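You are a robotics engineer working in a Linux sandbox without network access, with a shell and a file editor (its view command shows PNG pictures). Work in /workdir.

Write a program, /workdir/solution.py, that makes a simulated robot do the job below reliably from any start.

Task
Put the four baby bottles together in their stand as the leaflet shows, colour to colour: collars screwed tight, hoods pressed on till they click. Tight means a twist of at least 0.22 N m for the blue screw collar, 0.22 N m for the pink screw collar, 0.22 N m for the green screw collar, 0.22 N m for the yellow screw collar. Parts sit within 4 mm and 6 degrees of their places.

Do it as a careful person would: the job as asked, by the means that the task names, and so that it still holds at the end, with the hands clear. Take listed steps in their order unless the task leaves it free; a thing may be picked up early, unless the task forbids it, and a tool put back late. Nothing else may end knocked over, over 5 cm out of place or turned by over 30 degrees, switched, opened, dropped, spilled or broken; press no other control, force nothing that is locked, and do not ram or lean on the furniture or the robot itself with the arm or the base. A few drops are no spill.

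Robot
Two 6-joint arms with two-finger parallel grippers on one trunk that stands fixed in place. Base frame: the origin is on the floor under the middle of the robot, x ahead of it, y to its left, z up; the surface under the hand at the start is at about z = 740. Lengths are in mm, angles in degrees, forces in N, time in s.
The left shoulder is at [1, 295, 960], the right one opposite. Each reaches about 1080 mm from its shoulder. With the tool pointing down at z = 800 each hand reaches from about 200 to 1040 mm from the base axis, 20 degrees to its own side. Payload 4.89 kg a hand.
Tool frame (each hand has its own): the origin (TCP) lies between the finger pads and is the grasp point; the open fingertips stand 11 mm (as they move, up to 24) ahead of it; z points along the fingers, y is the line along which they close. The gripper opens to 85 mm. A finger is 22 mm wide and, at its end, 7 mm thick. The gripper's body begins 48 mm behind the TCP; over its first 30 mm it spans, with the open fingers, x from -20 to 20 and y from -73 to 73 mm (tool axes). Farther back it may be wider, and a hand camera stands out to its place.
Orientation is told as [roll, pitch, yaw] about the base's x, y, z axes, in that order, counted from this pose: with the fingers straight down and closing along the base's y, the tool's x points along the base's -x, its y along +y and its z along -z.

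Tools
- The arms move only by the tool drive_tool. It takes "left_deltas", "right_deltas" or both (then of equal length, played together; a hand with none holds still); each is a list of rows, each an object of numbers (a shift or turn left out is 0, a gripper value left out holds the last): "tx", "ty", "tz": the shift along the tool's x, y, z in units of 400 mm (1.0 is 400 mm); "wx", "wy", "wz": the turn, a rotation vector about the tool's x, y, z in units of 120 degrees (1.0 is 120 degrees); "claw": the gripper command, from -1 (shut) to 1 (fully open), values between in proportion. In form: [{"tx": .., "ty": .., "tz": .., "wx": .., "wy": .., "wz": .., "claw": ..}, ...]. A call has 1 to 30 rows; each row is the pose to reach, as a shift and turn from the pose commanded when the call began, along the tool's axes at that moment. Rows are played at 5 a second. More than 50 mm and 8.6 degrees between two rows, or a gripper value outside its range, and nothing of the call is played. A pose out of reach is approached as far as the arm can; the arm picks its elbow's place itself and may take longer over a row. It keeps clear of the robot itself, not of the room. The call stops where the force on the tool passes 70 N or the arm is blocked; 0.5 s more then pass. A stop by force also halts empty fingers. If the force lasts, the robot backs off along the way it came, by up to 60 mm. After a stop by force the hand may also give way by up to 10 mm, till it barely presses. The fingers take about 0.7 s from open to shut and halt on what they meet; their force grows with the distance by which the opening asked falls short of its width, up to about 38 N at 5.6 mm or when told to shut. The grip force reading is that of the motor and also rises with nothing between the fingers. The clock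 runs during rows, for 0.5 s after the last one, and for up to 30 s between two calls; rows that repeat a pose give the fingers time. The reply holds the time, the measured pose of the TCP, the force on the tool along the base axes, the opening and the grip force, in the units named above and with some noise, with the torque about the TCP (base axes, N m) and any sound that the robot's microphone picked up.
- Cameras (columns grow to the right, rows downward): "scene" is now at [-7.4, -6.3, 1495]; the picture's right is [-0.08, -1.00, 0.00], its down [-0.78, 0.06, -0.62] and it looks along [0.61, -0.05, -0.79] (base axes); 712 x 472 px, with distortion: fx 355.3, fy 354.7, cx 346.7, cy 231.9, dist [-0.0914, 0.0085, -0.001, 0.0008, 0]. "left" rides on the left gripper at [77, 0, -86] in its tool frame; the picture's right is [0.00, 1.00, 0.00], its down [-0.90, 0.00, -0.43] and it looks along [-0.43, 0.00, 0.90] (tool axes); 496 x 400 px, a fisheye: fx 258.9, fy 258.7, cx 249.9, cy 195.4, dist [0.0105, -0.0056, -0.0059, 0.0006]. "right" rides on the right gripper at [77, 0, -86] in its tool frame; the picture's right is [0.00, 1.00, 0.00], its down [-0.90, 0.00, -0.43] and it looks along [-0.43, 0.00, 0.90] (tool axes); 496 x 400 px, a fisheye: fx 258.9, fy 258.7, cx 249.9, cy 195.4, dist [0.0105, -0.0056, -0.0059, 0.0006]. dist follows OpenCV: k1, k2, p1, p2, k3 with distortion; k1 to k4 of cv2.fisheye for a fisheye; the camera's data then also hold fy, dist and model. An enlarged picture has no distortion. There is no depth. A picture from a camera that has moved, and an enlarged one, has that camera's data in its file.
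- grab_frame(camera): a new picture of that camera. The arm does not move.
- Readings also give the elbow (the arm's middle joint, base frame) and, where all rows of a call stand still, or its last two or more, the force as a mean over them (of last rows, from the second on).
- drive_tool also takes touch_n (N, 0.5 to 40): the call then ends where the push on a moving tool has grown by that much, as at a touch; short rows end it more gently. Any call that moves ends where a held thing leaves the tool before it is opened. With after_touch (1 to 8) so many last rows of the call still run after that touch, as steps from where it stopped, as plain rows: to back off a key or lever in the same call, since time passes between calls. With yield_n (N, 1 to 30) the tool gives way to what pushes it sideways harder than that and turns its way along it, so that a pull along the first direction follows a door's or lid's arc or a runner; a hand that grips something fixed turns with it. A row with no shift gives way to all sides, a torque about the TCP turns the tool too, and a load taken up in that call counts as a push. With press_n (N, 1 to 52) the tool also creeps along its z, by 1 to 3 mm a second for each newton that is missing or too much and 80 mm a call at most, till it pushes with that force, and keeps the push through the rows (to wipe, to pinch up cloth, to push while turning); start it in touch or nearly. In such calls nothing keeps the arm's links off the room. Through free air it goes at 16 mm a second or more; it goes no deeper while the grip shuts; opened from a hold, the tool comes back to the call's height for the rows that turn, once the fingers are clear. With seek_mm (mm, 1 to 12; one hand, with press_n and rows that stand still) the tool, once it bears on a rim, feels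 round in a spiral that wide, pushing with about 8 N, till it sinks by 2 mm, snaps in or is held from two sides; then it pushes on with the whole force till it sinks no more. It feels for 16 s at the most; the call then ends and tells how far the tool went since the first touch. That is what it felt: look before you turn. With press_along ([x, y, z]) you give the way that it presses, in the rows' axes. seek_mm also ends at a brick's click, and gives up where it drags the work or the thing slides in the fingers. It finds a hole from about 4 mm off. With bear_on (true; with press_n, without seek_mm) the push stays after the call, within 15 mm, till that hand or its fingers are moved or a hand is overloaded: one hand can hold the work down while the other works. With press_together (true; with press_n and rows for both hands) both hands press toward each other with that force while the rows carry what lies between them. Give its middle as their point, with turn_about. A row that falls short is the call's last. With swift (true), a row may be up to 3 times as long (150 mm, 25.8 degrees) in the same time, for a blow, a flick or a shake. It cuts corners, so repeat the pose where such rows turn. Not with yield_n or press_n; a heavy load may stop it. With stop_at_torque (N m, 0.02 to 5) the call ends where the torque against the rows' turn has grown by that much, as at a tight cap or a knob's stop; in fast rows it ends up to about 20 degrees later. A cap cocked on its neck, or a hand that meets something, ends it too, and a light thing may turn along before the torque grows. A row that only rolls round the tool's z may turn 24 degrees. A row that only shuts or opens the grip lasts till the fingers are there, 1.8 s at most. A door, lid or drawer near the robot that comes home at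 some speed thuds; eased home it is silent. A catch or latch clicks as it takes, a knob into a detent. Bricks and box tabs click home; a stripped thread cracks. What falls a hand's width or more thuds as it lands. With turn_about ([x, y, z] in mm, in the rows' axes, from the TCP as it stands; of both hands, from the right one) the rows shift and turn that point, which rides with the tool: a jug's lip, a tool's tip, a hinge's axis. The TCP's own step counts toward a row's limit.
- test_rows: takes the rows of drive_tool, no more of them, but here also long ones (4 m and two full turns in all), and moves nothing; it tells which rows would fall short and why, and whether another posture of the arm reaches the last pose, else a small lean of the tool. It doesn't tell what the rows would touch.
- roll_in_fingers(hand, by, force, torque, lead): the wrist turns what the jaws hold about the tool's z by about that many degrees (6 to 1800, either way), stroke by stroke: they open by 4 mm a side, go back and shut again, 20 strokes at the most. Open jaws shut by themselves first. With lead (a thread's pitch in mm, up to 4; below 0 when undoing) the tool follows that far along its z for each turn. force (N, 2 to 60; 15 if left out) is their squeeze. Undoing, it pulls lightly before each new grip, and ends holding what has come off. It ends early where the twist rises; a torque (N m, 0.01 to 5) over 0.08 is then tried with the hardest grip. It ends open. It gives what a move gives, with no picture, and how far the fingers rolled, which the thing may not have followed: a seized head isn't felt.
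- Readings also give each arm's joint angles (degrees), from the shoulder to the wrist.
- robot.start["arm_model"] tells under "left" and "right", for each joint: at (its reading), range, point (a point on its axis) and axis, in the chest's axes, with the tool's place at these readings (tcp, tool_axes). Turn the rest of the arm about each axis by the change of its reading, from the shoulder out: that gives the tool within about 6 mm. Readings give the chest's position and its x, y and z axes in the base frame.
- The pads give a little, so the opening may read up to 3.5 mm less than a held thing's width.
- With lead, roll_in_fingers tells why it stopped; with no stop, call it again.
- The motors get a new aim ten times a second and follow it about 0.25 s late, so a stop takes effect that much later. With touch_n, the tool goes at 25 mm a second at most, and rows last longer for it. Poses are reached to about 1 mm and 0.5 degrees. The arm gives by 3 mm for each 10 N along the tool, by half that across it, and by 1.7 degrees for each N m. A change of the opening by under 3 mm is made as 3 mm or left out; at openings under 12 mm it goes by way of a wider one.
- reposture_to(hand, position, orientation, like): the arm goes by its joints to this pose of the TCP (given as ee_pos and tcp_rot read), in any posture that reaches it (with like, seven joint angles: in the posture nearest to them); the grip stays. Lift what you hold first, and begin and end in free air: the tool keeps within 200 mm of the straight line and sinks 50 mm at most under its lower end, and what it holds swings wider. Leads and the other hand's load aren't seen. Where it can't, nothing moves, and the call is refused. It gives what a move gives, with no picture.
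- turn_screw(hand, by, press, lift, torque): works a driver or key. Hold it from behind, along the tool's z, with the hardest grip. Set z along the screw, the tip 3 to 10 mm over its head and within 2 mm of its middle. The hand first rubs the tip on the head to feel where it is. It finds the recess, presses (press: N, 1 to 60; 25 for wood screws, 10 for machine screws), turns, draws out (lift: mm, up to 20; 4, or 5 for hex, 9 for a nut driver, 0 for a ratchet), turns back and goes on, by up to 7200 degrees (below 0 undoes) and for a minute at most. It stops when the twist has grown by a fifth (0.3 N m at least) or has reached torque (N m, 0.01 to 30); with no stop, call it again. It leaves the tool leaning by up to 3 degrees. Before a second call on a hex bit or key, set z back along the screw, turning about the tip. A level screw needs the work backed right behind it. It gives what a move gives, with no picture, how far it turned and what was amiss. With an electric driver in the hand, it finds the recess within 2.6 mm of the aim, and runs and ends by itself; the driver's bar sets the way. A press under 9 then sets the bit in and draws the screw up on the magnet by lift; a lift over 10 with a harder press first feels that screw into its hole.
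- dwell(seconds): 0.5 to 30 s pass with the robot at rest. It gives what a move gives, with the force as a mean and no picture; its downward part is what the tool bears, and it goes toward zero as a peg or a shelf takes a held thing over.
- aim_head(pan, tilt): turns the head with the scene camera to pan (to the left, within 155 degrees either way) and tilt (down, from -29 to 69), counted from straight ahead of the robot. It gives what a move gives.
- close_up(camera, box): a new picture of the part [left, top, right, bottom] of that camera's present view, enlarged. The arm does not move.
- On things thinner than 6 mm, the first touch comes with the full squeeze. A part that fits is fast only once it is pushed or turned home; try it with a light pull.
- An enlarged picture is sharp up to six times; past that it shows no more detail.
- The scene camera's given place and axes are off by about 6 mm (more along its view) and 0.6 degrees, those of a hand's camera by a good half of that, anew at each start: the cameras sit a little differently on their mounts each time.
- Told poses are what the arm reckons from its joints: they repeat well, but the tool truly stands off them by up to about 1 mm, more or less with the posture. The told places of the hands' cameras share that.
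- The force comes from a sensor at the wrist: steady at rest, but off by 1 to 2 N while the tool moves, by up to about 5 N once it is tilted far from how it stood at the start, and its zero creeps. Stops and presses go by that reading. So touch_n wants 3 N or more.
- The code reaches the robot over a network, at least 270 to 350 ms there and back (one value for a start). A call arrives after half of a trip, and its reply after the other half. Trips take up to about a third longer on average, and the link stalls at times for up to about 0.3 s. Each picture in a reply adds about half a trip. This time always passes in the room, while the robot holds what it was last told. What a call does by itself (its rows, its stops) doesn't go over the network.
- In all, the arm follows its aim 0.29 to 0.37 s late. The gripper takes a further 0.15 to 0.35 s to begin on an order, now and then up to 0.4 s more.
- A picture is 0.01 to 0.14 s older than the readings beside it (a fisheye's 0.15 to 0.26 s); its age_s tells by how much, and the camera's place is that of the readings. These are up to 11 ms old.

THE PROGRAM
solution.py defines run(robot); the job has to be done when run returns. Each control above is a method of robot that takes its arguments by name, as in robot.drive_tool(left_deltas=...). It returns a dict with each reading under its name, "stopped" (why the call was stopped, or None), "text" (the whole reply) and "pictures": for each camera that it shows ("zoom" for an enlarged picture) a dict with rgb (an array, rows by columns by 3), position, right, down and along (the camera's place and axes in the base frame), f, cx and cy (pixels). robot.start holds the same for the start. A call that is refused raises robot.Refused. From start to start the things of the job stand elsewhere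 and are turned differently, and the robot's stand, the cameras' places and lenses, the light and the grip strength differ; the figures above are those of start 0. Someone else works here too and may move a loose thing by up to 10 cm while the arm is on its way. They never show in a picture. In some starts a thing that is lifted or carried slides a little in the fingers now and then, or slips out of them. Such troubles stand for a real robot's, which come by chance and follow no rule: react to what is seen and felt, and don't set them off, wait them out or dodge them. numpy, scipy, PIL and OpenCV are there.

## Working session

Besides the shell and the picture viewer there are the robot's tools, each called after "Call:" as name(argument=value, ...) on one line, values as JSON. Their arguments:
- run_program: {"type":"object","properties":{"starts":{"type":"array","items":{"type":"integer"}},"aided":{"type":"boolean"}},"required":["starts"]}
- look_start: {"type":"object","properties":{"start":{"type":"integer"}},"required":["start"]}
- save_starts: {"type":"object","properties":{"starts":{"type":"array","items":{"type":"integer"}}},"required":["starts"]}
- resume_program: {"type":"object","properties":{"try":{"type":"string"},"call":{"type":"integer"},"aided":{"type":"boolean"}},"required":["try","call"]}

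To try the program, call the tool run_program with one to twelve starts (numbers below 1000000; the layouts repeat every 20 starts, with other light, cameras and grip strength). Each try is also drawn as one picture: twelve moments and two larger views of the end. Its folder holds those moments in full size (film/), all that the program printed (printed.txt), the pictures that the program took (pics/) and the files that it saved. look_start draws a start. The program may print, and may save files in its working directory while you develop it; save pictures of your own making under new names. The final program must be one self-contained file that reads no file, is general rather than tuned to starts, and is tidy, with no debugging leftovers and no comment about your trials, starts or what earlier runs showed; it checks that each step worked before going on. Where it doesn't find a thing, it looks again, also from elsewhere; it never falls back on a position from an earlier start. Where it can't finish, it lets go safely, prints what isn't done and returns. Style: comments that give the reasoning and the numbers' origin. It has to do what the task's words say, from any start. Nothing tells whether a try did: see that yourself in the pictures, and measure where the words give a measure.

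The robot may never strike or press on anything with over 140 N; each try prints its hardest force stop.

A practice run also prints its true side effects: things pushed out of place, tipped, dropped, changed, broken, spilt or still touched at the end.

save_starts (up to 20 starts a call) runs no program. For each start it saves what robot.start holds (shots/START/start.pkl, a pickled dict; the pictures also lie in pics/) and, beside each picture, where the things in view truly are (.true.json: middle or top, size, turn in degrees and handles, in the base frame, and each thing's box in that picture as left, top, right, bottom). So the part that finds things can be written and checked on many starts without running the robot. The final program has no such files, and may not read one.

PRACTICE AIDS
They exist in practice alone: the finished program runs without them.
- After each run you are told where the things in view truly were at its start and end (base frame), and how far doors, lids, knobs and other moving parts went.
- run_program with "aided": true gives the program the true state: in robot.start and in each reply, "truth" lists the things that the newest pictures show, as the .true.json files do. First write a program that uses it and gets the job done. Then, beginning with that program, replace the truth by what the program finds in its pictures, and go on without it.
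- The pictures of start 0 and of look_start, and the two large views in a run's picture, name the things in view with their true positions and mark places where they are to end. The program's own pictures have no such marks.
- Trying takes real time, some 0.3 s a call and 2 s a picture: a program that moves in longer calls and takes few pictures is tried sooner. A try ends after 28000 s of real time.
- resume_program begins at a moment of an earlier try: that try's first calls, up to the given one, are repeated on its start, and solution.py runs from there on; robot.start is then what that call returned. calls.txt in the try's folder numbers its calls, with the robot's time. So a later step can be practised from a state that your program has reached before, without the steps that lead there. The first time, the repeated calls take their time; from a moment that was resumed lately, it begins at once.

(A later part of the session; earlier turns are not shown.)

Call:
run_program(starts=[100,101,102,103,105,106,108,109,110,111,113,115], aided=true)

```text
start 100: the program ran to its end; ended at 1439 s after 601 calls; force stops 0; side effects: none; picture: runs/015_start100/film.png
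truly, at the start (base frame, mm): bottle stand middle [623.0, 52.0, 763.0], turned 89.0 degrees; blue baby bottle middle [680.0, 322.0, 797.0], turned -69.0 degrees; air vent middle [403.0, 365.0, 756.0], turned 61.0 degrees; teat middle [401.0, 191.0, 765.0], turned 60.0 degrees; pink baby bottle middle [816.0, -262.0, 764.0], turned -86.0 degrees; air vent middle [373.0, 253.0, 754.0], turned 78.0 degrees; teat middle [496.0, -168.0, 765.0], turned -56.0 degrees; green baby bottle middle [603.0, 291.0, 797.0], turned -138.0 degrees; air vent middle [410.0, -212.0, 756.0], turned -15.0 degrees; teat middle [517.0, -90.0, 765.0], turned 121.0 degrees; yellow baby bottle middle [804.0, -368.0, 764.0], turned -86.0 degrees; air vent middle [396.0, -70.0, 756.0], turned -123.0 degrees; teat middle [470.0, -298.0, 765.0], turned -88.0 degrees; blue screw collar middle [526.0, 73.0, 757.0], turned 140.0 degrees; blue bottle hood middle [743.0, 412.0, 767.0], turned 88.0 degrees; pink screw collar middle [393.0, 2.0, 757.0], turned 157.0 degrees
truly, at the end (base frame, mm): bottle stand middle [622.0, 52.0, 763.0], turned 88.0 degrees; blue baby bottle middle [619.0, -65.0, 807.0], turned -130.0 degrees; air vent middle [626.0, 169.0, 857.0], turned 29.0 degrees; teat middle [625.0, 169.0, 879.0], turned 56.0 degrees; pink baby bottle middle [621.0, 14.0, 807.0], turned -102.0 degrees; air vent middle [623.0, 91.0, 857.0], turned 101.0 degrees; teat middle [623.0, 91.0, 879.0], turned -28.0 degrees; green baby bottle middle [623.0, 91.0, 807.0], turned 163.0 degrees; air vent middle [619.0, -65.0, 857.0], turned -14.0 degrees; teat middle [621.0, 14.0, 879.0], turned 134.0 degrees; yellow baby bottle middle [626.0, 169.0, 807.0], turned -71.0 degrees; air vent middle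 [621.0, 14.0, 857.0], turned -124.0 degrees; teat middle [618.0, -65.0, 879.0], turned -73.0 degrees; blue screw collar middle [619.0, -65.0, 857.0], turned 115.0 degrees; blue bottle hood middle [619.0, -65.0, 882.0], turned 13.0 degrees; pink screw collar middle [621.0, 14.0, 857.0], turned 133.0 degrees
62 s: the bottles
351 s: the vents
485 s: the teats
562 s: the teat is not where it was
632 s: the collars
The blue collar is tight at 0.38 N m.
The pink collar is tight at 0.48 N m.
The green collar is tight at 0.33 N m.
The yellow collar is tight at 0.32 N m.
1229 s: the hoods
All four bottles are assembled.

start 101: the program ran to its end; ended at 1394 s after 569 calls; force stops 0; side effects: none; picture: runs/015_start101/film.png
truly, at the start (base frame, mm): bottle stand middle [540.0, 10.0, 763.0], turned -90.0 degrees; blue baby bottle middle [687.0, 364.0, 797.0], turned 70.0 degrees; air vent middle [337.0, 332.0, 756.0], turned -15.0 degrees; teat middle [404.0, 326.0, 765.0], turned 30.0 degrees; pink baby bottle middle [654.0, -157.0, 797.0], turned -157.0 degrees; air vent middle [338.0, -73.0, 756.0], turned -38.0 degrees; teat middle [407.0, -1.0, 765.0], turned -170.0 degrees; green baby bottle middle [662.0, 57.0, 797.0], turned -112.0 degrees; air vent middle [455.0, 8.0, 756.0], turned -90.0 degrees; teat middle [341.0, 110.0, 765.0], turned -109.0 degrees; yellow baby bottle middle [635.0, -270.0, 797.0], turned 31.0 degrees; air vent middle [427.0, -154.0, 756.0], turned -21.0 degrees; teat middle [319.0, -6.0, 762.0], turned 43.0 degrees; blue screw collar middle [390.0, -404.0, 757.0], turned 44.0 degrees; blue bottle hood middle [556.0, 429.0, 769.0], turned 95.0 degrees; pink screw collar middle [417.0, 417.0, 757.0],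 turned -100.0 degrees
truly, at the end (base frame, mm): bottle stand middle [539.0, 11.0, 763.0], turned -90.0 degrees; blue baby bottle middle [540.0, 128.0, 807.0], turned 41.0 degrees; air vent middle [539.0, 50.0, 857.0], turned -60.0 degrees; teat middle [540.0, 128.0, 879.0], turned 13.0 degrees; pink baby bottle middle [539.0, 50.0, 807.0], turned -111.0 degrees; air vent middle [539.0, -105.0, 857.0], turned -53.0 degrees; teat middle [539.0, -105.0, 879.0], turned 173.0 degrees; green baby bottle middle [539.0, -28.0, 807.0], turned -159.0 degrees; air vent middle [540.0, 128.0, 857.0], turned -90.0 degrees; teat middle [539.0, 51.0, 879.0], turned -112.0 degrees; yellow baby bottle middle [539.0, -105.0, 807.0], turned 46.0 degrees; air vent middle [539.0, -29.0, 857.0], turned -6.0 degrees; teat middle [539.0, -29.0, 879.0], turned 75.0 degrees; blue screw collar middle [540.0, 128.0, 857.0], turned 162.0 degrees; blue bottle hood middle [540.0, 128.0, 882.0], turned -6.0 degrees; pink screw collar middle [539.0, 50.0, 857.0], turned -169.0 degrees
64 s: the bottles
236 s: the vents
373 s: the teats
521 s: the collars
The blue collar is tight at 0.33 N m.
The pink collar is tight at 0.33 N m.
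The green collar is tight at 0.33 N m.
The yellow collar is tight at 0.39 N m.
1174 s: the hoods
All four bottles are assembled.

start 102: the program ran to its end; ended at 1450 s after 599 calls; force stops 0; side effects: none; picture: runs/015_start102/film.png
truly, at the start (base frame, mm): bottle stand middle [540.0, 10.0, 763.0], turned -90.0 degrees; blue baby bottle middle [644.0, 280.0, 797.0], turned -61.0 degrees; air vent middle [363.0, 325.0, 756.0], turned -166.0 degrees; teat middle [356.0, 73.0, 765.0], turned -35.0 degrees; pink baby bottle middle [654.0, -270.0, 797.0], turned 21.0 degrees; air vent middle [322.0, 131.0, 753.0], turned 11.0 degrees; teat middle [381.0, 166.0, 765.0], turned -4.0 degrees; green baby bottle middle [561.0, 225.0, 797.0], turned -153.0 degrees; air vent middle [500.0, -405.0, 754.0], turned 37.0 degrees; teat middle [321.0, -109.0, 763.0], turned -105.0 degrees; yellow baby bottle middle [664.0, -372.0, 797.0], turned 94.0 degrees; air vent middle [432.0, -410.0, 753.0], turned 177.0 degrees; teat middle [449.0, 56.0, 765.0], turned 30.0 degrees; blue screw collar middle [433.0, -176.0, 757.0], turned -54.0 degrees; blue bottle hood middle [705.0, 413.0, 767.0], turned -17.0 degrees; pink screw collar middle [531.0, 381.0, 757.0], turned -167.0 degrees
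truly, at the end (base frame, mm): bottle stand middle [540.0, 9.0, 763.0], turned -90.0 degrees; blue baby bottle middle [540.0, 126.0, 807.0], turned -76.0 degrees; air vent middle [539.0, 48.0, 857.0], turned 162.0 degrees; teat middle [539.0, 48.0, 879.0], turned -37.0 degrees; pink baby bottle middle [539.0, 48.0, 807.0], turned 65.0 degrees; air vent middle [540.0, 126.0, 857.0], turned -7.0 degrees; teat middle [540.0, 126.0, 879.0], turned -8.0 degrees; green baby bottle middle [539.0, -29.0, 807.0], turned 132.0 degrees; air vent middle [540.0, -30.0, 857.0], turned -1.0 degrees; teat middle [539.0, -108.0, 879.0], turned -93.0 degrees; yellow baby bottle middle [540.0, -108.0, 807.0], turned 122.0 degrees; air vent middle [539.0, -108.0, 857.0], turned 96.0 degrees; teat middle [539.0, -29.0, 879.0], turned 29.0 degrees; blue screw collar middle [540.0, 126.0, 857.0], turned -63.0 degrees; blue bottle hood middle [540.0, 126.0, 882.0], turned -82.0 degrees; pink screw collar middle [539.0, 48.0, 857.0], turned 127.0 degrees
63 s: the bottles
236 s: the vents
458 s: the teats
599 s: the collars
The blue collar is tight at 0.33 N m.
The pink collar is tight at 0.51 N m.
The green collar is tight at 0.46 N m.
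The yellow collar is tight at 0.42 N m.
1230 s: the hoods
All four bottles are assembled.

start 103: the program ran to its end; ended at 1357 s after 571 calls; force stops 0; side effects: none; picture: runs/015_start103/film.png
truly, at the start (base frame, mm): bottle stand middle [540.0, 10.0, 763.0], turned -90.0 degrees; blue baby bottle middle [767.0, 359.0, 764.0], turned 86.0 degrees; air vent middle [367.0, 25.0, 756.0], turned 81.0 degrees; teat middle [365.0, -47.0, 765.0], turned -1.0 degrees; pink baby bottle middle [658.0, -170.0, 797.0], turned -179.0 degrees; air vent middle [340.0, 289.0, 756.0], turned -13.0 degrees; teat middle [331.0, -232.0, 765.0], turned 14.0 degrees; green baby bottle middle [636.0, 488.0, 764.0], turned -177.0 degrees; air vent middle [531.0, -229.0, 756.0], turned -178.0 degrees; teat middle [321.0, -177.0, 763.0], turned 1.0 degrees; yellow baby bottle middle [605.0, -300.0, 797.0], turned -70.0 degrees; air vent middle [502.0, -389.0, 756.0], turned 121.0 degrees; teat middle [455.0, -82.0, 765.0], turned -70.0 degrees; blue screw collar middle [527.0, -319.0, 757.0], turned 135.0 degrees; blue bottle hood middle [657.0, 60.0, 770.0], turned -3.0 degrees; pink screw collar middle [409.0, 152.0, 757.0], turned 112.0 degrees
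truly, at the end (base frame, mm): bottle stand middle [538.0, 10.0, 763.0], turned -89.0 degrees; blue baby bottle middle [537.0, 127.0, 807.0], turned 132.0 degrees; air vent middle [537.0, 127.0, 857.0], turned 93.0 degrees; teat middle [538.0, -107.0, 879.0], turned -18.0 degrees; pink baby bottle middle [538.0, 49.0, 807.0], turned -148.0 degrees; air vent middle [538.0, 49.0, 857.0], turned -45.0 degrees; teat middle [538.0, 49.0, 879.0], turned -2.0 degrees; green baby bottle middle [538.0, -29.0, 807.0], turned 138.0 degrees; air vent middle [539.0, -29.0, 857.0], turned -149.0 degrees; teat middle [537.0, 127.0, 879.0], turned -11.0 degrees; yellow baby bottle middle [539.0, -107.0, 807.0], turned -27.0 degrees; air vent middle [539.0, -107.0, 857.0], turned 150.0 degrees; teat middle [539.0, -29.0, 879.0], turned -72.0 degrees; blue screw collar middle [537.0, 127.0, 857.0], turned 161.0 degrees; blue bottle hood middle [537.0, 127.0, 882.0], turned 25.0 degrees; pink screw collar middle [538.0, 49.0, 857.0], turned 74.0 degrees
61 s: the bottles
236 s: the vents
372 s: the teats
515 s: the collars
The blue collar is tight at 0.35 N m.
The pink collar is tight at 0.32 N m.
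The green collar is tight at 0.51 N m.
The yellow collar is tight at 0.55 N m.
1146 s: the hoods
All four bottles are assembled.

start 105: the program ran to its end; ended at 1450 s after 580 calls; force stops 0; side effects: none; picture: runs/015_start105/film.png
truly, at the start (base frame, mm): bottle stand middle [632.0, 24.0, 763.0], turned 85.0 degrees; blue baby bottle middle [689.0, 325.0, 797.0], turned -71.0 degrees; air vent middle [495.0, 428.0, 753.0], turned 114.0 degrees; teat middle [433.0, 434.0, 762.0], turned -116.0 degrees; pink baby bottle middle [650.0, -282.0, 797.0], turned -13.0 degrees; air vent middle [409.0, 100.0, 756.0], turned 147.0 degrees; teat middle [504.0, 53.0, 765.0], turned 156.0 degrees; green baby bottle middle [635.0, 250.0, 797.0], turned -90.0 degrees; air vent middle [476.0, -391.0, 756.0], turned -164.0 degrees; teat middle [476.0, 268.0, 765.0], turned 76.0 degrees; yellow baby bottle middle [598.0, -392.0, 797.0], turned -170.0 degrees; air vent middle [395.0, -399.0, 756.0], turned 11.0 degrees; teat middle [471.0, 179.0, 765.0], turned 48.0 degrees; blue screw collar middle [414.0, -187.0, 757.0], turned -172.0 degrees; blue bottle hood middle [560.0, 279.0, 770.0], turned -132.0 degrees; pink screw collar middle [358.0, 199.0, 757.0], turned 89.0 degrees
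truly, at the end (base frame, mm): bottle stand middle [632.0, 23.0, 763.0], turned 85.0 degrees; blue baby bottle middle [621.0, -93.0, 807.0], turned -131.0 degrees; air vent middle [635.0, 62.0, 857.0], turned 9.0 degrees; teat middle [643.0, 139.0, 879.0], turned 135.0 degrees; pink baby bottle middle [628.0, -16.0, 807.0], turned 33.0 degrees; air vent middle [643.0, 139.0, 857.0], turned 161.0 degrees; teat middle [621.0, -93.0, 879.0], turned 139.0 degrees; green baby bottle middle [635.0, 62.0, 807.0], turned -104.0 degrees; air vent middle [628.0, -15.0, 857.0], turned -121.0 degrees; teat middle [635.0, 62.0, 879.0], turned 60.0 degrees; yellow baby bottle middle [643.0, 140.0, 807.0], turned -101.0 degrees; air vent middle [621.0, -93.0, 857.0], turned 40.0 degrees; teat middle [628.0, -16.0, 879.0], turned 31.0 degrees; blue screw collar middle [621.0, -93.0, 857.0], turned 147.0 degrees; blue bottle hood middle [621.0, -93.0, 882.0], turned -177.0 degrees; pink screw collar middle [628.0, -16.0, 857.0], turned 40.0 degrees
64 s: the bottles
The yellow bottle has slid in the fingers; setting it down to take it anew.
307 s: the vents
463 s: the teats
608 s: the collars
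The blue collar is tight at 0.48 N m.
The pink collar is tight at 0.40 N m.
The green collar is tight at 0.33 N m.
The yellow collar is tight at 0.44 N m.
1232 s: the hoods
All four bottles are assembled.

start 106: the program ran to its end; ended at 1488 s after 608 calls; force stops 0; side effects: none; picture: runs/015_start106/film.png
truly, at the start (base frame, mm): bottle stand middle [590.0, -90.0, 763.0], turned -90.0 degrees; blue baby bottle middle [593.0, 146.0, 797.0], turned 91.0 degrees; air vent middle [382.0, 317.0, 754.0], turned -56.0 degrees; teat middle [371.0, -187.0, 763.0], turned 139.0 degrees; pink baby bottle middle [733.0, -349.0, 797.0], turned 109.0 degrees; air vent middle [448.0, 261.0, 756.0], turned 4.0 degrees; teat middle [425.0, 113.0, 765.0], turned 163.0 degrees; green baby bottle middle [714.0, 121.0, 797.0], turned 137.0 degrees; air vent middle [506.0, -37.0, 756.0], turned -83.0 degrees; teat middle [478.0, -171.0, 765.0], turned -126.0 degrees; yellow baby bottle middle [826.0, -457.0, 764.0], turned 95.0 degrees; air vent middle [445.0, -294.0, 756.0], turned -148.0 degrees; teat middle [367.0, -46.0, 762.0], turned -144.0 degrees; blue screw collar middle [526.0, -331.0, 757.0], turned 44.0 degrees; blue bottle hood middle [793.0, 257.0, 763.0], turned 55.0 degrees; pink screw collar middle [515.0, 150.0, 757.0], turned -90.0 degrees
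truly, at the end (base frame, mm): bottle stand middle [589.0, -89.0, 763.0], turned -90.0 degrees; blue baby bottle middle [590.0, 28.0, 807.0], turned 71.0 degrees; air vent middle [590.0, -50.0, 857.0], turned -41.0 degrees; teat middle [588.0, -128.0, 879.0], turned 155.0 degrees; pink baby bottle middle [589.0, -50.0, 807.0], turned 147.0 degrees; air vent middle [591.0, 29.0, 857.0], turned -25.0 degrees; teat middle [590.0, 29.0, 879.0], turned 160.0 degrees; green baby bottle middle [589.0, -128.0, 807.0], turned 166.0 degrees; air vent middle [589.0, -128.0, 857.0], turned -99.0 degrees; teat middle [588.0, -206.0, 879.0], turned -132.0 degrees; yellow baby bottle middle [588.0, -206.0, 807.0], turned 48.0 degrees; air vent middle [589.0, -206.0, 857.0], turned -134.0 degrees; teat middle [589.0, -50.0, 879.0], turned -120.0 degrees; blue screw collar middle [590.0, 28.0, 857.0], turned 31.0 degrees; blue bottle hood middle [590.0, 28.0, 882.0], turned 11.0 degrees; pink screw collar middle [589.0, -50.0, 857.0], turned -152.0 degrees
66 s: the bottles
294 s: the vents
308 s: the vent is not where it was
493 s: the teats
640 s: the collars
The blue collar is tight at 0.45 N m.
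The pink collar is tight at 0.46 N m.
The green collar is tight at 0.33 N m.
The yellow collar is tight at 0.39 N m.
1266 s: the hoods
All four bottles are assembled.

start 108: the program ran to its end; ended at 1408 s after 601 calls; force stops 0; side effects: none; picture: runs/015_start108/film.png
truly, at the start (base frame, mm): bottle stand middle [592.0, -67.0, 763.0], turned -90.0 degrees; blue baby bottle middle [703.0, 129.0, 797.0], turned -100.0 degrees; air vent middle [477.0, 293.0, 756.0], turned -7.0 degrees; teat middle [403.0, -204.0, 765.0], turned -87.0 degrees; pink baby bottle middle [685.0, -176.0, 797.0], turned 137.0 degrees; air vent middle [371.0, 316.0, 753.0], turned 10.0 degrees; teat middle [410.0, -144.0, 765.0], turned 102.0 degrees; green baby bottle middle [708.0, 28.0, 797.0], turned -135.0 degrees; air vent middle [396.0, -280.0, 756.0], turned 126.0 degrees; teat middle [473.0, -114.0, 765.0], turned 31.0 degrees; yellow baby bottle middle [713.0, -436.0, 797.0], turned 75.0 degrees; air vent middle [582.0, -456.0, 754.0], turned 164.0 degrees; teat middle [397.0, 128.0, 765.0], turned -62.0 degrees; blue screw collar middle [502.0, -244.0, 757.0], turned 116.0 degrees; blue bottle hood middle [690.0, -93.0, 770.0], turned 2.0 degrees; pink screw collar middle [389.0, 3.0, 757.0], turned 38.0 degrees
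truly, at the end (base frame, mm): bottle stand middle [591.0, -67.0, 763.0], turned -90.0 degrees; blue baby bottle middle [592.0, 50.0, 807.0], turned -145.0 degrees; air vent middle [592.0, 50.0, 857.0], turned -38.0 degrees; teat middle [591.0, -184.0, 879.0], turned -102.0 degrees; pink baby bottle middle [591.0, -28.0, 807.0], turned 149.0 degrees; air vent middle [591.0, -29.0, 857.0], turned -23.0 degrees; teat middle [591.0, -106.0, 879.0], turned 100.0 degrees; green baby bottle middle [592.0, -106.0, 807.0], turned -105.0 degrees; air vent middle [591.0, -184.0, 857.0], turned 142.0 degrees; teat middle [591.0, -29.0, 879.0], turned 39.0 degrees; yellow baby bottle middle [591.0, -184.0, 807.0], turned 105.0 degrees; air vent middle [592.0, -106.0, 857.0], turned 86.0 degrees; teat middle [592.0, 50.0, 879.0], turned -64.0 degrees; blue screw collar middle [592.0, 50.0, 857.0], turned 125.0 degrees; blue bottle hood middle [592.0, 50.0, 882.0], turned -88.0 degrees; pink screw collar middle [591.0, -28.0, 857.0], turned -10.0 degrees
64 s: the bottles
226 s: the vents
430 s: the teats
568 s: the collars
The blue collar is tight at 0.33 N m.
The pink collar is tight at 0.40 N m.
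The green collar is tight at 0.33 N m.
The yellow collar is tight at 0.34 N m.
1198 s: the hoods
All four bottles are assembled.

start 109: the program ran to its end; ended at 1495 s after 607 calls; force stops 0; side effects: none; picture: runs/015_start109/film.png
truly, at the start (base frame, mm): bottle stand middle [840.0, 10.0, 763.0], turned -90.0 degrees; blue baby bottle middle [929.0, 382.0, 797.0], turned 101.0 degrees; air vent middle [653.0, 127.0, 756.0], turned -49.0 degrees; teat middle [631.0, 341.0, 765.0], turned -79.0 degrees; pink baby bottle middle [871.0, -230.0, 797.0], turned 135.0 degrees; air vent middle [645.0, 279.0, 756.0], turned -11.0 degrees; teat middle [753.0, 197.0, 765.0], turned 64.0 degrees; green baby bottle middle [938.0, 181.0, 797.0], turned -87.0 degrees; air vent middle [675.0, -379.0, 756.0], turned 93.0 degrees; teat middle [691.0, 197.0, 765.0], turned 174.0 degrees; yellow baby bottle middle [1073.0, -290.0, 790.0], turned -115.0 degrees; air vent middle [704.0, -174.0, 756.0], turned -178.0 degrees; teat middle [741.0, -391.0, 765.0], turned 37.0 degrees; blue screw collar middle [674.0, -309.0, 757.0], turned 94.0 degrees; blue bottle hood middle [931.0, 49.0, 770.0], turned 53.0 degrees; pink screw collar middle [754.0, 327.0, 757.0], turned 141.0 degrees
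truly, at the end (base frame, mm): bottle stand middle [839.0, 10.0, 763.0], turned -90.0 degrees; blue baby bottle middle [839.0, 127.0, 807.0], turned 85.0 degrees; air vent middle [839.0, 50.0, 857.0], turned 18.0 degrees; teat middle [839.0, 50.0, 879.0], turned -6.0 degrees; pink baby bottle middle [839.0, 49.0, 807.0], turned 165.0 degrees; air vent middle [839.0, 127.0, 857.0], turned -10.0 degrees; teat middle [839.0, -28.0, 879.0], turned -28.0 degrees; green baby bottle middle [839.0, -28.0, 807.0], turned -148.0 degrees; air vent middle [840.0, -107.0, 857.0], turned 121.0 degrees; teat middle [839.0, 127.0, 879.0], turned 172.0 degrees; yellow baby bottle middle [840.0, -107.0, 807.0], turned -86.0 degrees; air vent middle [839.0, -28.0, 857.0], turned 107.0 degrees; teat middle [840.0, -107.0, 879.0], turned 33.0 degrees; blue screw collar middle [839.0, 127.0, 857.0], turned 92.0 degrees; blue bottle hood middle [839.0, 127.0, 882.0], turned 114.0 degrees; pink screw collar middle [839.0, 49.0, 857.0], turned 177.0 degrees
63 s: the bottles
240 s: the vents
329 s: the vent is not where it was
412 s: the teats
597 s: the collars
The blue collar is tight at 0.38 N m.
The pink collar is tight at 0.41 N m.
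The green collar is tight at 0.35 N m.
The yellow collar is tight at 0.33 N m.
1264 s: the hoods
All four bottles are assembled.

start 110: the program ran to its end; ended at 1320 s after 563 calls; force stops 0; side effects: none; picture: runs/015_start110/film.png
truly, at the start (base frame, mm): bottle stand middle [540.0, -40.0, 763.0], turned -90.0 degrees; blue baby bottle middle [762.0, 228.0, 790.0], turned 168.0 degrees; air vent middle [342.0, 323.0, 756.0], turned 30.0 degrees; teat middle [343.0, -135.0, 765.0], turned -59.0 degrees; pink baby bottle middle [676.0, -311.0, 797.0], turned -13.0 degrees; air vent middle [355.0, 11.0, 756.0], turned -165.0 degrees; teat middle [339.0, -70.0, 765.0], turned -84.0 degrees; green baby bottle middle [586.0, 258.0, 797.0], turned -144.0 degrees; air vent middle [420.0, -52.0, 756.0], turned -9.0 degrees; teat middle [476.0, 184.0, 765.0], turned 143.0 degrees; yellow baby bottle middle [668.0, -92.0, 797.0], turned -70.0 degrees; air vent middle [356.0, -414.0, 756.0], turned -80.0 degrees; teat middle [486.0, -235.0, 765.0], turned -38.0 degrees; blue screw collar middle [320.0, -235.0, 755.0], turned 160.0 degrees; blue bottle hood middle [664.0, 87.0, 770.0], turned 0.0 degrees; pink screw collar middle [385.0, 145.0, 757.0], turned 33.0 degrees
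truly, at the end (base frame, mm): bottle stand middle [540.0, -39.0, 763.0], turned -90.0 degrees; blue baby bottle middle [540.0, 78.0, 807.0], turned 152.0 degrees; air vent middle [540.0, 1.0, 857.0], turned -1.0 degrees; teat middle [538.0, -156.0, 879.0], turned -81.0 degrees; pink baby bottle middle [540.0, 0.0, 807.0], turned 47.0 degrees; air vent middle [541.0, 78.0, 857.0], turned -136.0 degrees; teat middle [539.0, -79.0, 879.0], turned -98.0 degrees; green baby bottle middle [539.0, -78.0, 807.0], turned -173.0 degrees; air vent middle [539.0, -156.0, 857.0], turned -30.0 degrees; teat middle [540.0, 78.0, 879.0], turned 139.0 degrees; yellow baby bottle middle [539.0, -157.0, 807.0], turned -45.0 degrees; air vent middle [539.0, -79.0, 857.0], turned -35.0 degrees; teat middle [540.0, 1.0, 879.0], turned -9.0 degrees; blue screw collar middle [540.0, 78.0, 857.0], turned 114.0 degrees; blue bottle hood middle [540.0, 78.0, 882.0], turned -14.0 degrees; pink screw collar middle [540.0, 0.0, 857.0], turned -14.0 degrees
66 s: the bottles
236 s: the vents
374 s: the teats
508 s: the collars
The blue collar is tight at 0.33 N m.
The pink collar is tight at 0.38 N m.
The green collar is tight at 0.36 N m.
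The yellow collar is tight at 0.38 N m.
1125 s: the hoods
All four bottles are assembled.

start 111: the program ran to its end; ended at 1346 s after 584 calls; force stops 0; side effects: none; picture: runs/015_start111/film.png
truly, at the start (base frame, mm): bottle stand middle [590.0, -40.0, 763.0], turned -90.0 degrees; blue baby bottle middle [609.0, 235.0, 797.0], turned -36.0 degrees; air vent middle [387.0, 293.0, 756.0], turned -169.0 degrees; teat middle [419.0, -79.0, 765.0], turned 12.0 degrees; pink baby bottle middle [813.0, -267.0, 790.0], turned -164.0 degrees; air vent middle [431.0, 132.0, 756.0], turned -74.0 degrees; teat middle [414.0, -169.0, 765.0], turned 177.0 degrees; green baby bottle middle [695.0, 38.0, 797.0], turned -121.0 degrees; air vent middle [475.0, -436.0, 756.0], turned 153.0 degrees; teat middle [386.0, 33.0, 765.0], turned -13.0 degrees; yellow baby bottle middle [815.0, -393.0, 790.0], turned -69.0 degrees; air vent middle [409.0, -418.0, 756.0], turned 109.0 degrees; teat middle [500.0, -179.0, 765.0], turned -157.0 degrees; blue screw collar middle [465.0, -260.0, 757.0], turned -81.0 degrees; blue bottle hood middle [757.0, 264.0, 767.0], turned 91.0 degrees; pink screw collar middle [584.0, 364.0, 757.0], turned 9.0 degrees
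truly, at the end (base frame, mm): bottle stand middle [589.0, -40.0, 763.0], turned -90.0 degrees; blue baby bottle middle [589.0, 78.0, 807.0], turned -51.0 degrees; air vent middle [589.0, 78.0, 857.0], turned 174.0 degrees; teat middle [589.0, -78.0, 879.0], turned -3.0 degrees; pink baby bottle middle [589.0, 0.0, 807.0], turned -149.0 degrees; air vent middle [589.0, 0.0, 857.0], turned -87.0 degrees; teat middle [589.0, -155.0, 879.0], turned 170.0 degrees; green baby bottle middle [589.0, -78.0, 807.0], turned -105.0 degrees; air vent middle [590.0, -78.0, 857.0], turned -178.0 degrees; teat middle [589.0, 78.0, 879.0], turned -3.0 degrees; yellow baby bottle middle [589.0, -156.0, 807.0], turned -42.0 degrees; air vent middle [589.0, -155.0, 857.0], turned 150.0 degrees; teat middle [589.0, 0.0, 879.0], turned -127.0 degrees; blue screw collar middle [589.0, 78.0, 857.0], turned -95.0 degrees; blue bottle hood middle [589.0, 78.0, 882.0], turned 45.0 degrees; pink screw collar middle [589.0, 0.0, 857.0], turned -35.0 degrees
63 s: the bottles
222 s: the vents
360 s: the teats
The teat sits askew.
The teat sits askew.
543 s: the collars
The blue collar is tight at 0.44 N m.
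The pink collar is tight at 0.38 N m.
The green collar is tight at 0.35 N m.
The yellow collar is tight at 0.55 N m.
1150 s: the hoods
All four bottles are assembled.

start 113: the program ran to its end; ended at 1504 s after 627 calls; force stops 0; side effects: none; picture: runs/015_start113/film.png
truly, at the start (base frame, mm): bottle stand middle [540.0, 10.0, 763.0], turned -90.0 degrees; blue baby bottle middle [767.0, 308.0, 764.0], turned -90.0 degrees; air vent middle [432.0, 349.0, 756.0], turned 151.0 degrees; teat middle [336.0, -101.0, 765.0], turned 130.0 degrees; pink baby bottle middle [631.0, -56.0, 797.0], turned -141.0 degrees; air vent middle [372.0, -4.0, 756.0], turned -3.0 degrees; teat middle [448.0, 22.0, 765.0], turned 88.0 degrees; green baby bottle middle [568.0, 316.0, 797.0], turned 83.0 degrees; air vent middle [377.0, -167.0, 756.0], turned 107.0 degrees; teat middle [443.0, -39.0, 765.0], turned -38.0 degrees; yellow baby bottle middle [554.0, -319.0, 797.0], turned 39.0 degrees; air vent middle [414.0, -304.0, 756.0], turned 115.0 degrees; teat middle [444.0, 187.0, 765.0], turned 23.0 degrees; blue screw collar middle [369.0, -390.0, 757.0], turned 1.0 degrees; blue bottle hood middle [623.0, 229.0, 770.0], turned 145.0 degrees; pink screw collar middle [382.0, 68.0, 757.0], turned -149.0 degrees
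truly, at the end (base frame, mm): bottle stand middle [539.0, 12.0, 763.0], turned -90.0 degrees; blue baby bottle middle [539.0, 129.0, 807.0], turned -112.0 degrees; air vent middle [538.0, 129.0, 857.0], turned 122.0 degrees; teat middle [539.0, -104.0, 879.0], turned 111.0 degrees; pink baby bottle middle [539.0, 51.0, 807.0], turned -152.0 degrees; air vent middle [539.0, 51.0, 857.0], turned 11.0 degrees; teat middle [539.0, 51.0, 879.0], turned 85.0 degrees; green baby bottle middle [539.0, -27.0, 807.0], turned 35.0 degrees; air vent middle [540.0, -26.0, 857.0], turned 120.0 degrees; teat middle [539.0, -26.0, 879.0], turned -41.0 degrees; yellow baby bottle middle [539.0, -105.0, 807.0], turned 50.0 degrees; air vent middle [539.0, -104.0, 857.0], turned 128.0 degrees; teat middle [538.0, 130.0, 879.0], turned 24.0 degrees; blue screw collar middle [539.0, 129.0, 857.0], turned 22.0 degrees; blue bottle hood middle [539.0, 129.0, 882.0], turned 121.0 degrees; pink screw collar middle [539.0, 51.0, 857.0], turned 171.0 degrees
62 s: the bottles
233 s: the vents
369 s: the teats
514 s: the collars
The blue collar is tight at 0.39 N m.
The pink collar is tight at 0.32 N m.
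The green collar is tight at 0.36 N m.
The yellow collar is tight at 0.33 N m.
1124 s: the hoods
1222 s: the blue hood is not on its seat
1426 s: the pink collar is not where it was in the stand
All four bottles are assembled.

start 115: the program ran to its end; ended at 1422 s after 575 calls; force stops 0; side effects: none; picture: runs/015_start115/film.png
truly, at the start (base frame, mm): bottle stand middle [617.0, -12.0, 763.0], turned 92.0 degrees; blue baby bottle middle [857.0, 259.0, 790.0], turned -87.0 degrees; air vent middle [420.0, 304.0, 756.0], turned 127.0 degrees; teat middle [439.0, 378.0, 763.0], turned 53.0 degrees; pink baby bottle middle [660.0, -396.0, 797.0], turned -44.0 degrees; air vent middle [515.0, -18.0, 756.0], turned 53.0 degrees; teat middle [489.0, 130.0, 765.0], turned 44.0 degrees; green baby bottle middle [632.0, 439.0, 764.0], turned -175.0 degrees; air vent middle [397.0, -416.0, 756.0], turned -97.0 degrees; teat middle [453.0, 18.0, 765.0], turned 10.0 degrees; yellow baby bottle middle [816.0, -381.0, 764.0], turned 91.0 degrees; air vent middle [581.0, -438.0, 756.0], turned -53.0 degrees; teat middle [495.0, -133.0, 765.0], turned 148.0 degrees; blue screw collar middle [504.0, -435.0, 757.0], turned -68.0 degrees; blue bottle hood middle [720.0, -6.0, 770.0], turned 166.0 degrees; pink screw collar middle [395.0, 97.0, 757.0], turned -69.0 degrees
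truly, at the end (base frame, mm): bottle stand middle [616.0, -11.0, 763.0], turned 92.0 degrees; blue baby bottle middle [620.0, -128.0, 807.0], turned -131.0 degrees; air vent middle [613.0, 106.0, 857.0], turned 110.0 degrees; teat middle [613.0, 106.0, 879.0], turned -53.0 degrees; pink baby bottle middle [617.0, -50.0, 807.0], turned 31.0 degrees; air vent middle [616.0, 29.0, 857.0], turned 55.0 degrees; teat middle [616.0, 29.0, 879.0], turned 43.0 degrees; green baby bottle middle [616.0, 28.0, 807.0], turned 95.0 degrees; air vent middle [620.0, -128.0, 857.0], turned -54.0 degrees; teat middle [617.0, -50.0, 879.0], turned -14.0 degrees; yellow baby bottle middle [613.0, 106.0, 807.0], turned 3.0 degrees; air vent middle [617.0, -50.0, 857.0], turned -24.0 degrees; teat middle [619.0, -128.0, 879.0], turned 147.0 degrees; blue screw collar middle [620.0, -128.0, 857.0], turned -50.0 degrees; blue bottle hood middle [620.0, -128.0, 882.0], turned 120.0 degrees; pink screw collar middle [617.0, -50.0, 857.0], turned -96.0 degrees
62 s: the bottles
304 s: the vents
446 s: the teats
596 s: the collars
The blue collar is tight at 0.35 N m.
The pink collar is tight at 0.42 N m.
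The green collar is tight at 0.43 N m.
The yellow collar is tight at 0.52 N m.
1211 s: the hoods
All four bottles are assembled.
```

```bash
cd /workdir; ls; ls runs | tail -20; python3 dev/st.py '015*' | head -150; wc -l dev/src/*.py
```

```text
dev
pics
runs
shots
solution.py
start0
013_start12
013_start14
013_start4
014_start1
014_start27
014_start32
014_start34
014_start44
015_start100
015_start101
015_start102
015_start103
015_start105
015_start106
015_start108
015_start109
015_start110
015_start111
015_start113
015_start115
check_held bottle      n 55 s 0.14/0.58/0.71 (015_start105:29) tilt 0.10/0.40/90.70 dxy 0.10/0.64/6.49 err 0.10/0.82/7.60 ez -1.70/-0.30/29.70
check_held collar      n 48 s 0.70/0.78/0.84 (015_start109:104) tilt 0.00/0.50/2.60 dxy 0.22/0.65/1.75 err 0.10/0.91/1.63 ez -0.10/0.70/1.30
check_held hood        n 52 s 0.46/0.54/0.73 (015_start105:146) tilt 0.10/1.65/8.60 dxy 0.14/0.98/3.91 err 0.72/1.86/4.03 ez -0.60/0.65/3.10
check_held teat        n 51 s 0.42/0.50/0.59 (015_start103:67) tilt 0.90/2.20/4.50 dxy 1.46/2.75/4.05 err 2.19/3.93/5.02 ez -4.90/-3.40/-2.20
check_held vent        n 53 s 0.49/0.63/0.69 (015_start105:51) tilt 0.20/0.80/9.10 dxy 0.00/0.71/2.00 err 0.10/0.94/2.06 ez -1.00/0.30/1.50
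check_top bottle       n 48 s 0.54/0.64/0.69 (015_start105:46) tilt 0.00/0.45/1.60 dxy 0.10/0.72/3.21 err 0.00/0.92/2.40 ez -1.10/-0.30/0.60
check_top collar       n146 s 0.32/0.67/0.77 (015_start113:153) tilt 0.10/0.90/5.90 dxy 0.00/0.62/3.64 err 0.28/0.95/2.14 ez -0.30/0.60/1.40
check_top hood         n 48 s 0.55/0.63/0.69 (015_start101:124) tilt 0.10/0.40/1.50 dxy 0.10/0.25/1.50 err 0.41/1.13/1.84 ez -0.50/0.10/0.50
check_top ring         n 49 s 0.68/0.84/0.91 (015_start103:23) tilt 0.10/0.80/1.60 dxy 0.14/0.63/2.14 err - ez -
check_top teat         n 48 s 0.46/0.63/0.69 (015_start111:100) tilt 0.20/0.50/5.30 dxy 0.00/1.13/2.79 err 0.10/1.15/2.78 ez -0.80/-0.00/0.50
check_top vent         n 50 s 0.62/0.69/0.74 (015_start109:78) tilt 0.00/0.20/0.40 dxy 0.00/0.36/2.14 err 0.20/0.88/1.99 ez -0.50/-0.00/0.60
gauge bottle           n106 s 0.47/0.71/0.80 (015_start103:21) tilt 0.00/0.25/90.00 dxy 0.00/0.10/0.71 err 0.10/0.67/2.00 ez -0.70/-0.20/0.50
gauge collar           n 96 s 0.75/0.80/0.86 (015_start105:88) tilt 0.20/0.40/17.20 dxy 0.00/0.10/0.41 err 0.00/0.67/1.84 ez -0.20/0.70/1.40
gauge hood             n104 s 0.46/0.74/0.91 (015_start105:144) tilt 0.00/0.50/91.60 dxy 0.00/0.20/1.00 err 0.40/1.05/2.69 ez -0.30/0.15/0.90
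gauge teat             n 99 s 0.56/0.70/0.75 (015_start103:75) tilt 0.00/0.30/23.00 dxy 0.00/0.22/0.70 err 0.14/0.91/2.10 ez -0.40/-0.10/0.60
gauge vent             n108 s 0.64/0.73/0.79 (015_start101:48) tilt 0.10/0.20/34.60 dxy 0.00/0.30/0.85 err 0.10/0.86/2.34 ez -0.80/-0.30/0.40
inspect bottle         n 96 s 0.24/0.53/0.78 (015_start106:70) tilt 0.00/0.30/2.70 dxy 0.14/0.52/5.15 err 0.00/0.92/6.46 ez -1.10/-0.30/0.90
inspect collar         n 97 s 0.22/0.58/0.77 (015_start110:138) tilt 0.10/1.10/4.50 dxy 0.10/1.03/9.40 err 0.10/0.98/4.38 ez 0.00/0.80/1.80
inspect hood           n 49 s 0.43/0.65/0.73 (015_start113:130) tilt 0.40/1.90/8.90 dxy 0.00/0.54/12.08 err 0.32/1.23/1.92 ez -0.20/0.50/1.40
inspect ring           n 48 s 0.37/0.53/0.59 (015_start109:29) tilt 0.10/0.60/1.60 dxy 0.10/0.41/0.94 err - ez -
inspect teat           n 98 s 0.31/0.66/0.76 (015_start106:109) tilt 0.00/0.50/7.20 dxy 0.00/0.63/3.96 err 0.22/1.04/2.94 ez -0.70/0.20/1.20
inspect vent           n 98 s 0.16/0.23/0.76 (015_start100:76) tilt 0.10/0.30/0.80 dxy 0.00/1.25/7.51 err 0.22/1.75/8.01 ez -1.20/-0.10/0.50
screw collar           n 96 s 0.58/0.64/0.69 (015_start108:118) tilt 0.00/0.40/0.80 dxy 0.20/1.03/2.88 err 0.00/0.91/4.19 ez -0.40/0.45/1.40
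tried bottle           n106 s 0.49/0.72/0.81 (015_start113:17) tilt 0.00/0.30/89.90 dxy 0.00/0.57/4.44 err 0.10/0.71/2.00 ez -1.60/-0.50/1.30
tried collar           n 96 s 0.75/0.80/0.87 (015_start115:86) tilt 0.20/0.60/17.10 dxy 0.10/0.58/3.53 err 0.10/0.74/1.78 ez 0.10/1.10/1.80
tried hood             n104 s 0.47/0.75/0.91 (015_start105:144) tilt 0.00/0.95/91.60 dxy 0.00/0.69/4.55 err 0.22/1.15/2.90 ez -1.60/0.15/1.50
tried teat             n102 s 0.08/0.70/0.75 (015_start100:79) tilt 0.00/0.40/23.00 dxy 0.10/1.27/10.60 err 0.10/1.06/2.20 ez -1.90/-0.60/1.10
tried vent             n110 s 0.06/0.74/0.80 (015_start109:49) tilt 0.00/0.30/34.60 dxy 0.10/0.57/6.15 err 0.14/1.06/2.69 ez -2.80/-1.05/0.30
short ('check_held', 'bottle') 0.00/0.10/28.30
short ('check_held', 'hood') -0.50/-0.30/-0.10
short ('check_held', 'teat') -0.60/-0.60/-0.60
short ('check_held', 'vent') -0.50/0.10/0.50
short ('check_top', 'bottle') -0.70/0.10/2.50
short ('check_top', 'collar') -0.90/0.10/14.40
short ('check_top', 'hood') 0.90/1.75/2.90
short ('check_top', 'ring') -0.70/0.10/29.30
short ('check_top', 'teat') -0.20/0.40/5.20
short ('check_top', 'vent') -0.40/1.20/2.40
short ('gauge', 'bottle') -0.80/0.00/0.70
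short ('gauge', 'collar') -0.80/0.00/0.90
short ('gauge', 'hood') -0.90/-0.10/0.70
short ('gauge', 'teat') -0.90/0.00/0.70
short ('gauge', 'vent') -0.60/0.00/0.90
short ('screw', 'collar') -0.70/-0.10/0.60
short ('tried', 'teat') -0.60/-0.20/0.20
grip bottle 46.70/47.50/48.10 27.00/31.00/44.00
grip vent 33.10/33.30/33.70 26.00/30.00/45.00
grip teat 22.80/23.50/24.00 4.00/6.00/10.00
grip collar 47.10/47.60/48.10 26.00/33.00/45.00
grip hood 44.30/45.10/46.00 10.00/16.00/21.00
   169 dev/src/a_base.py
   340 dev/src/b_vision.py
   134 dev/src/c_arm.py
   279 dev/src/d_bench.py
   231 dev/src/e_rig.py
   239 dev/src/f_plan.py
   595 dev/src/g_job.py
  1987 total
```

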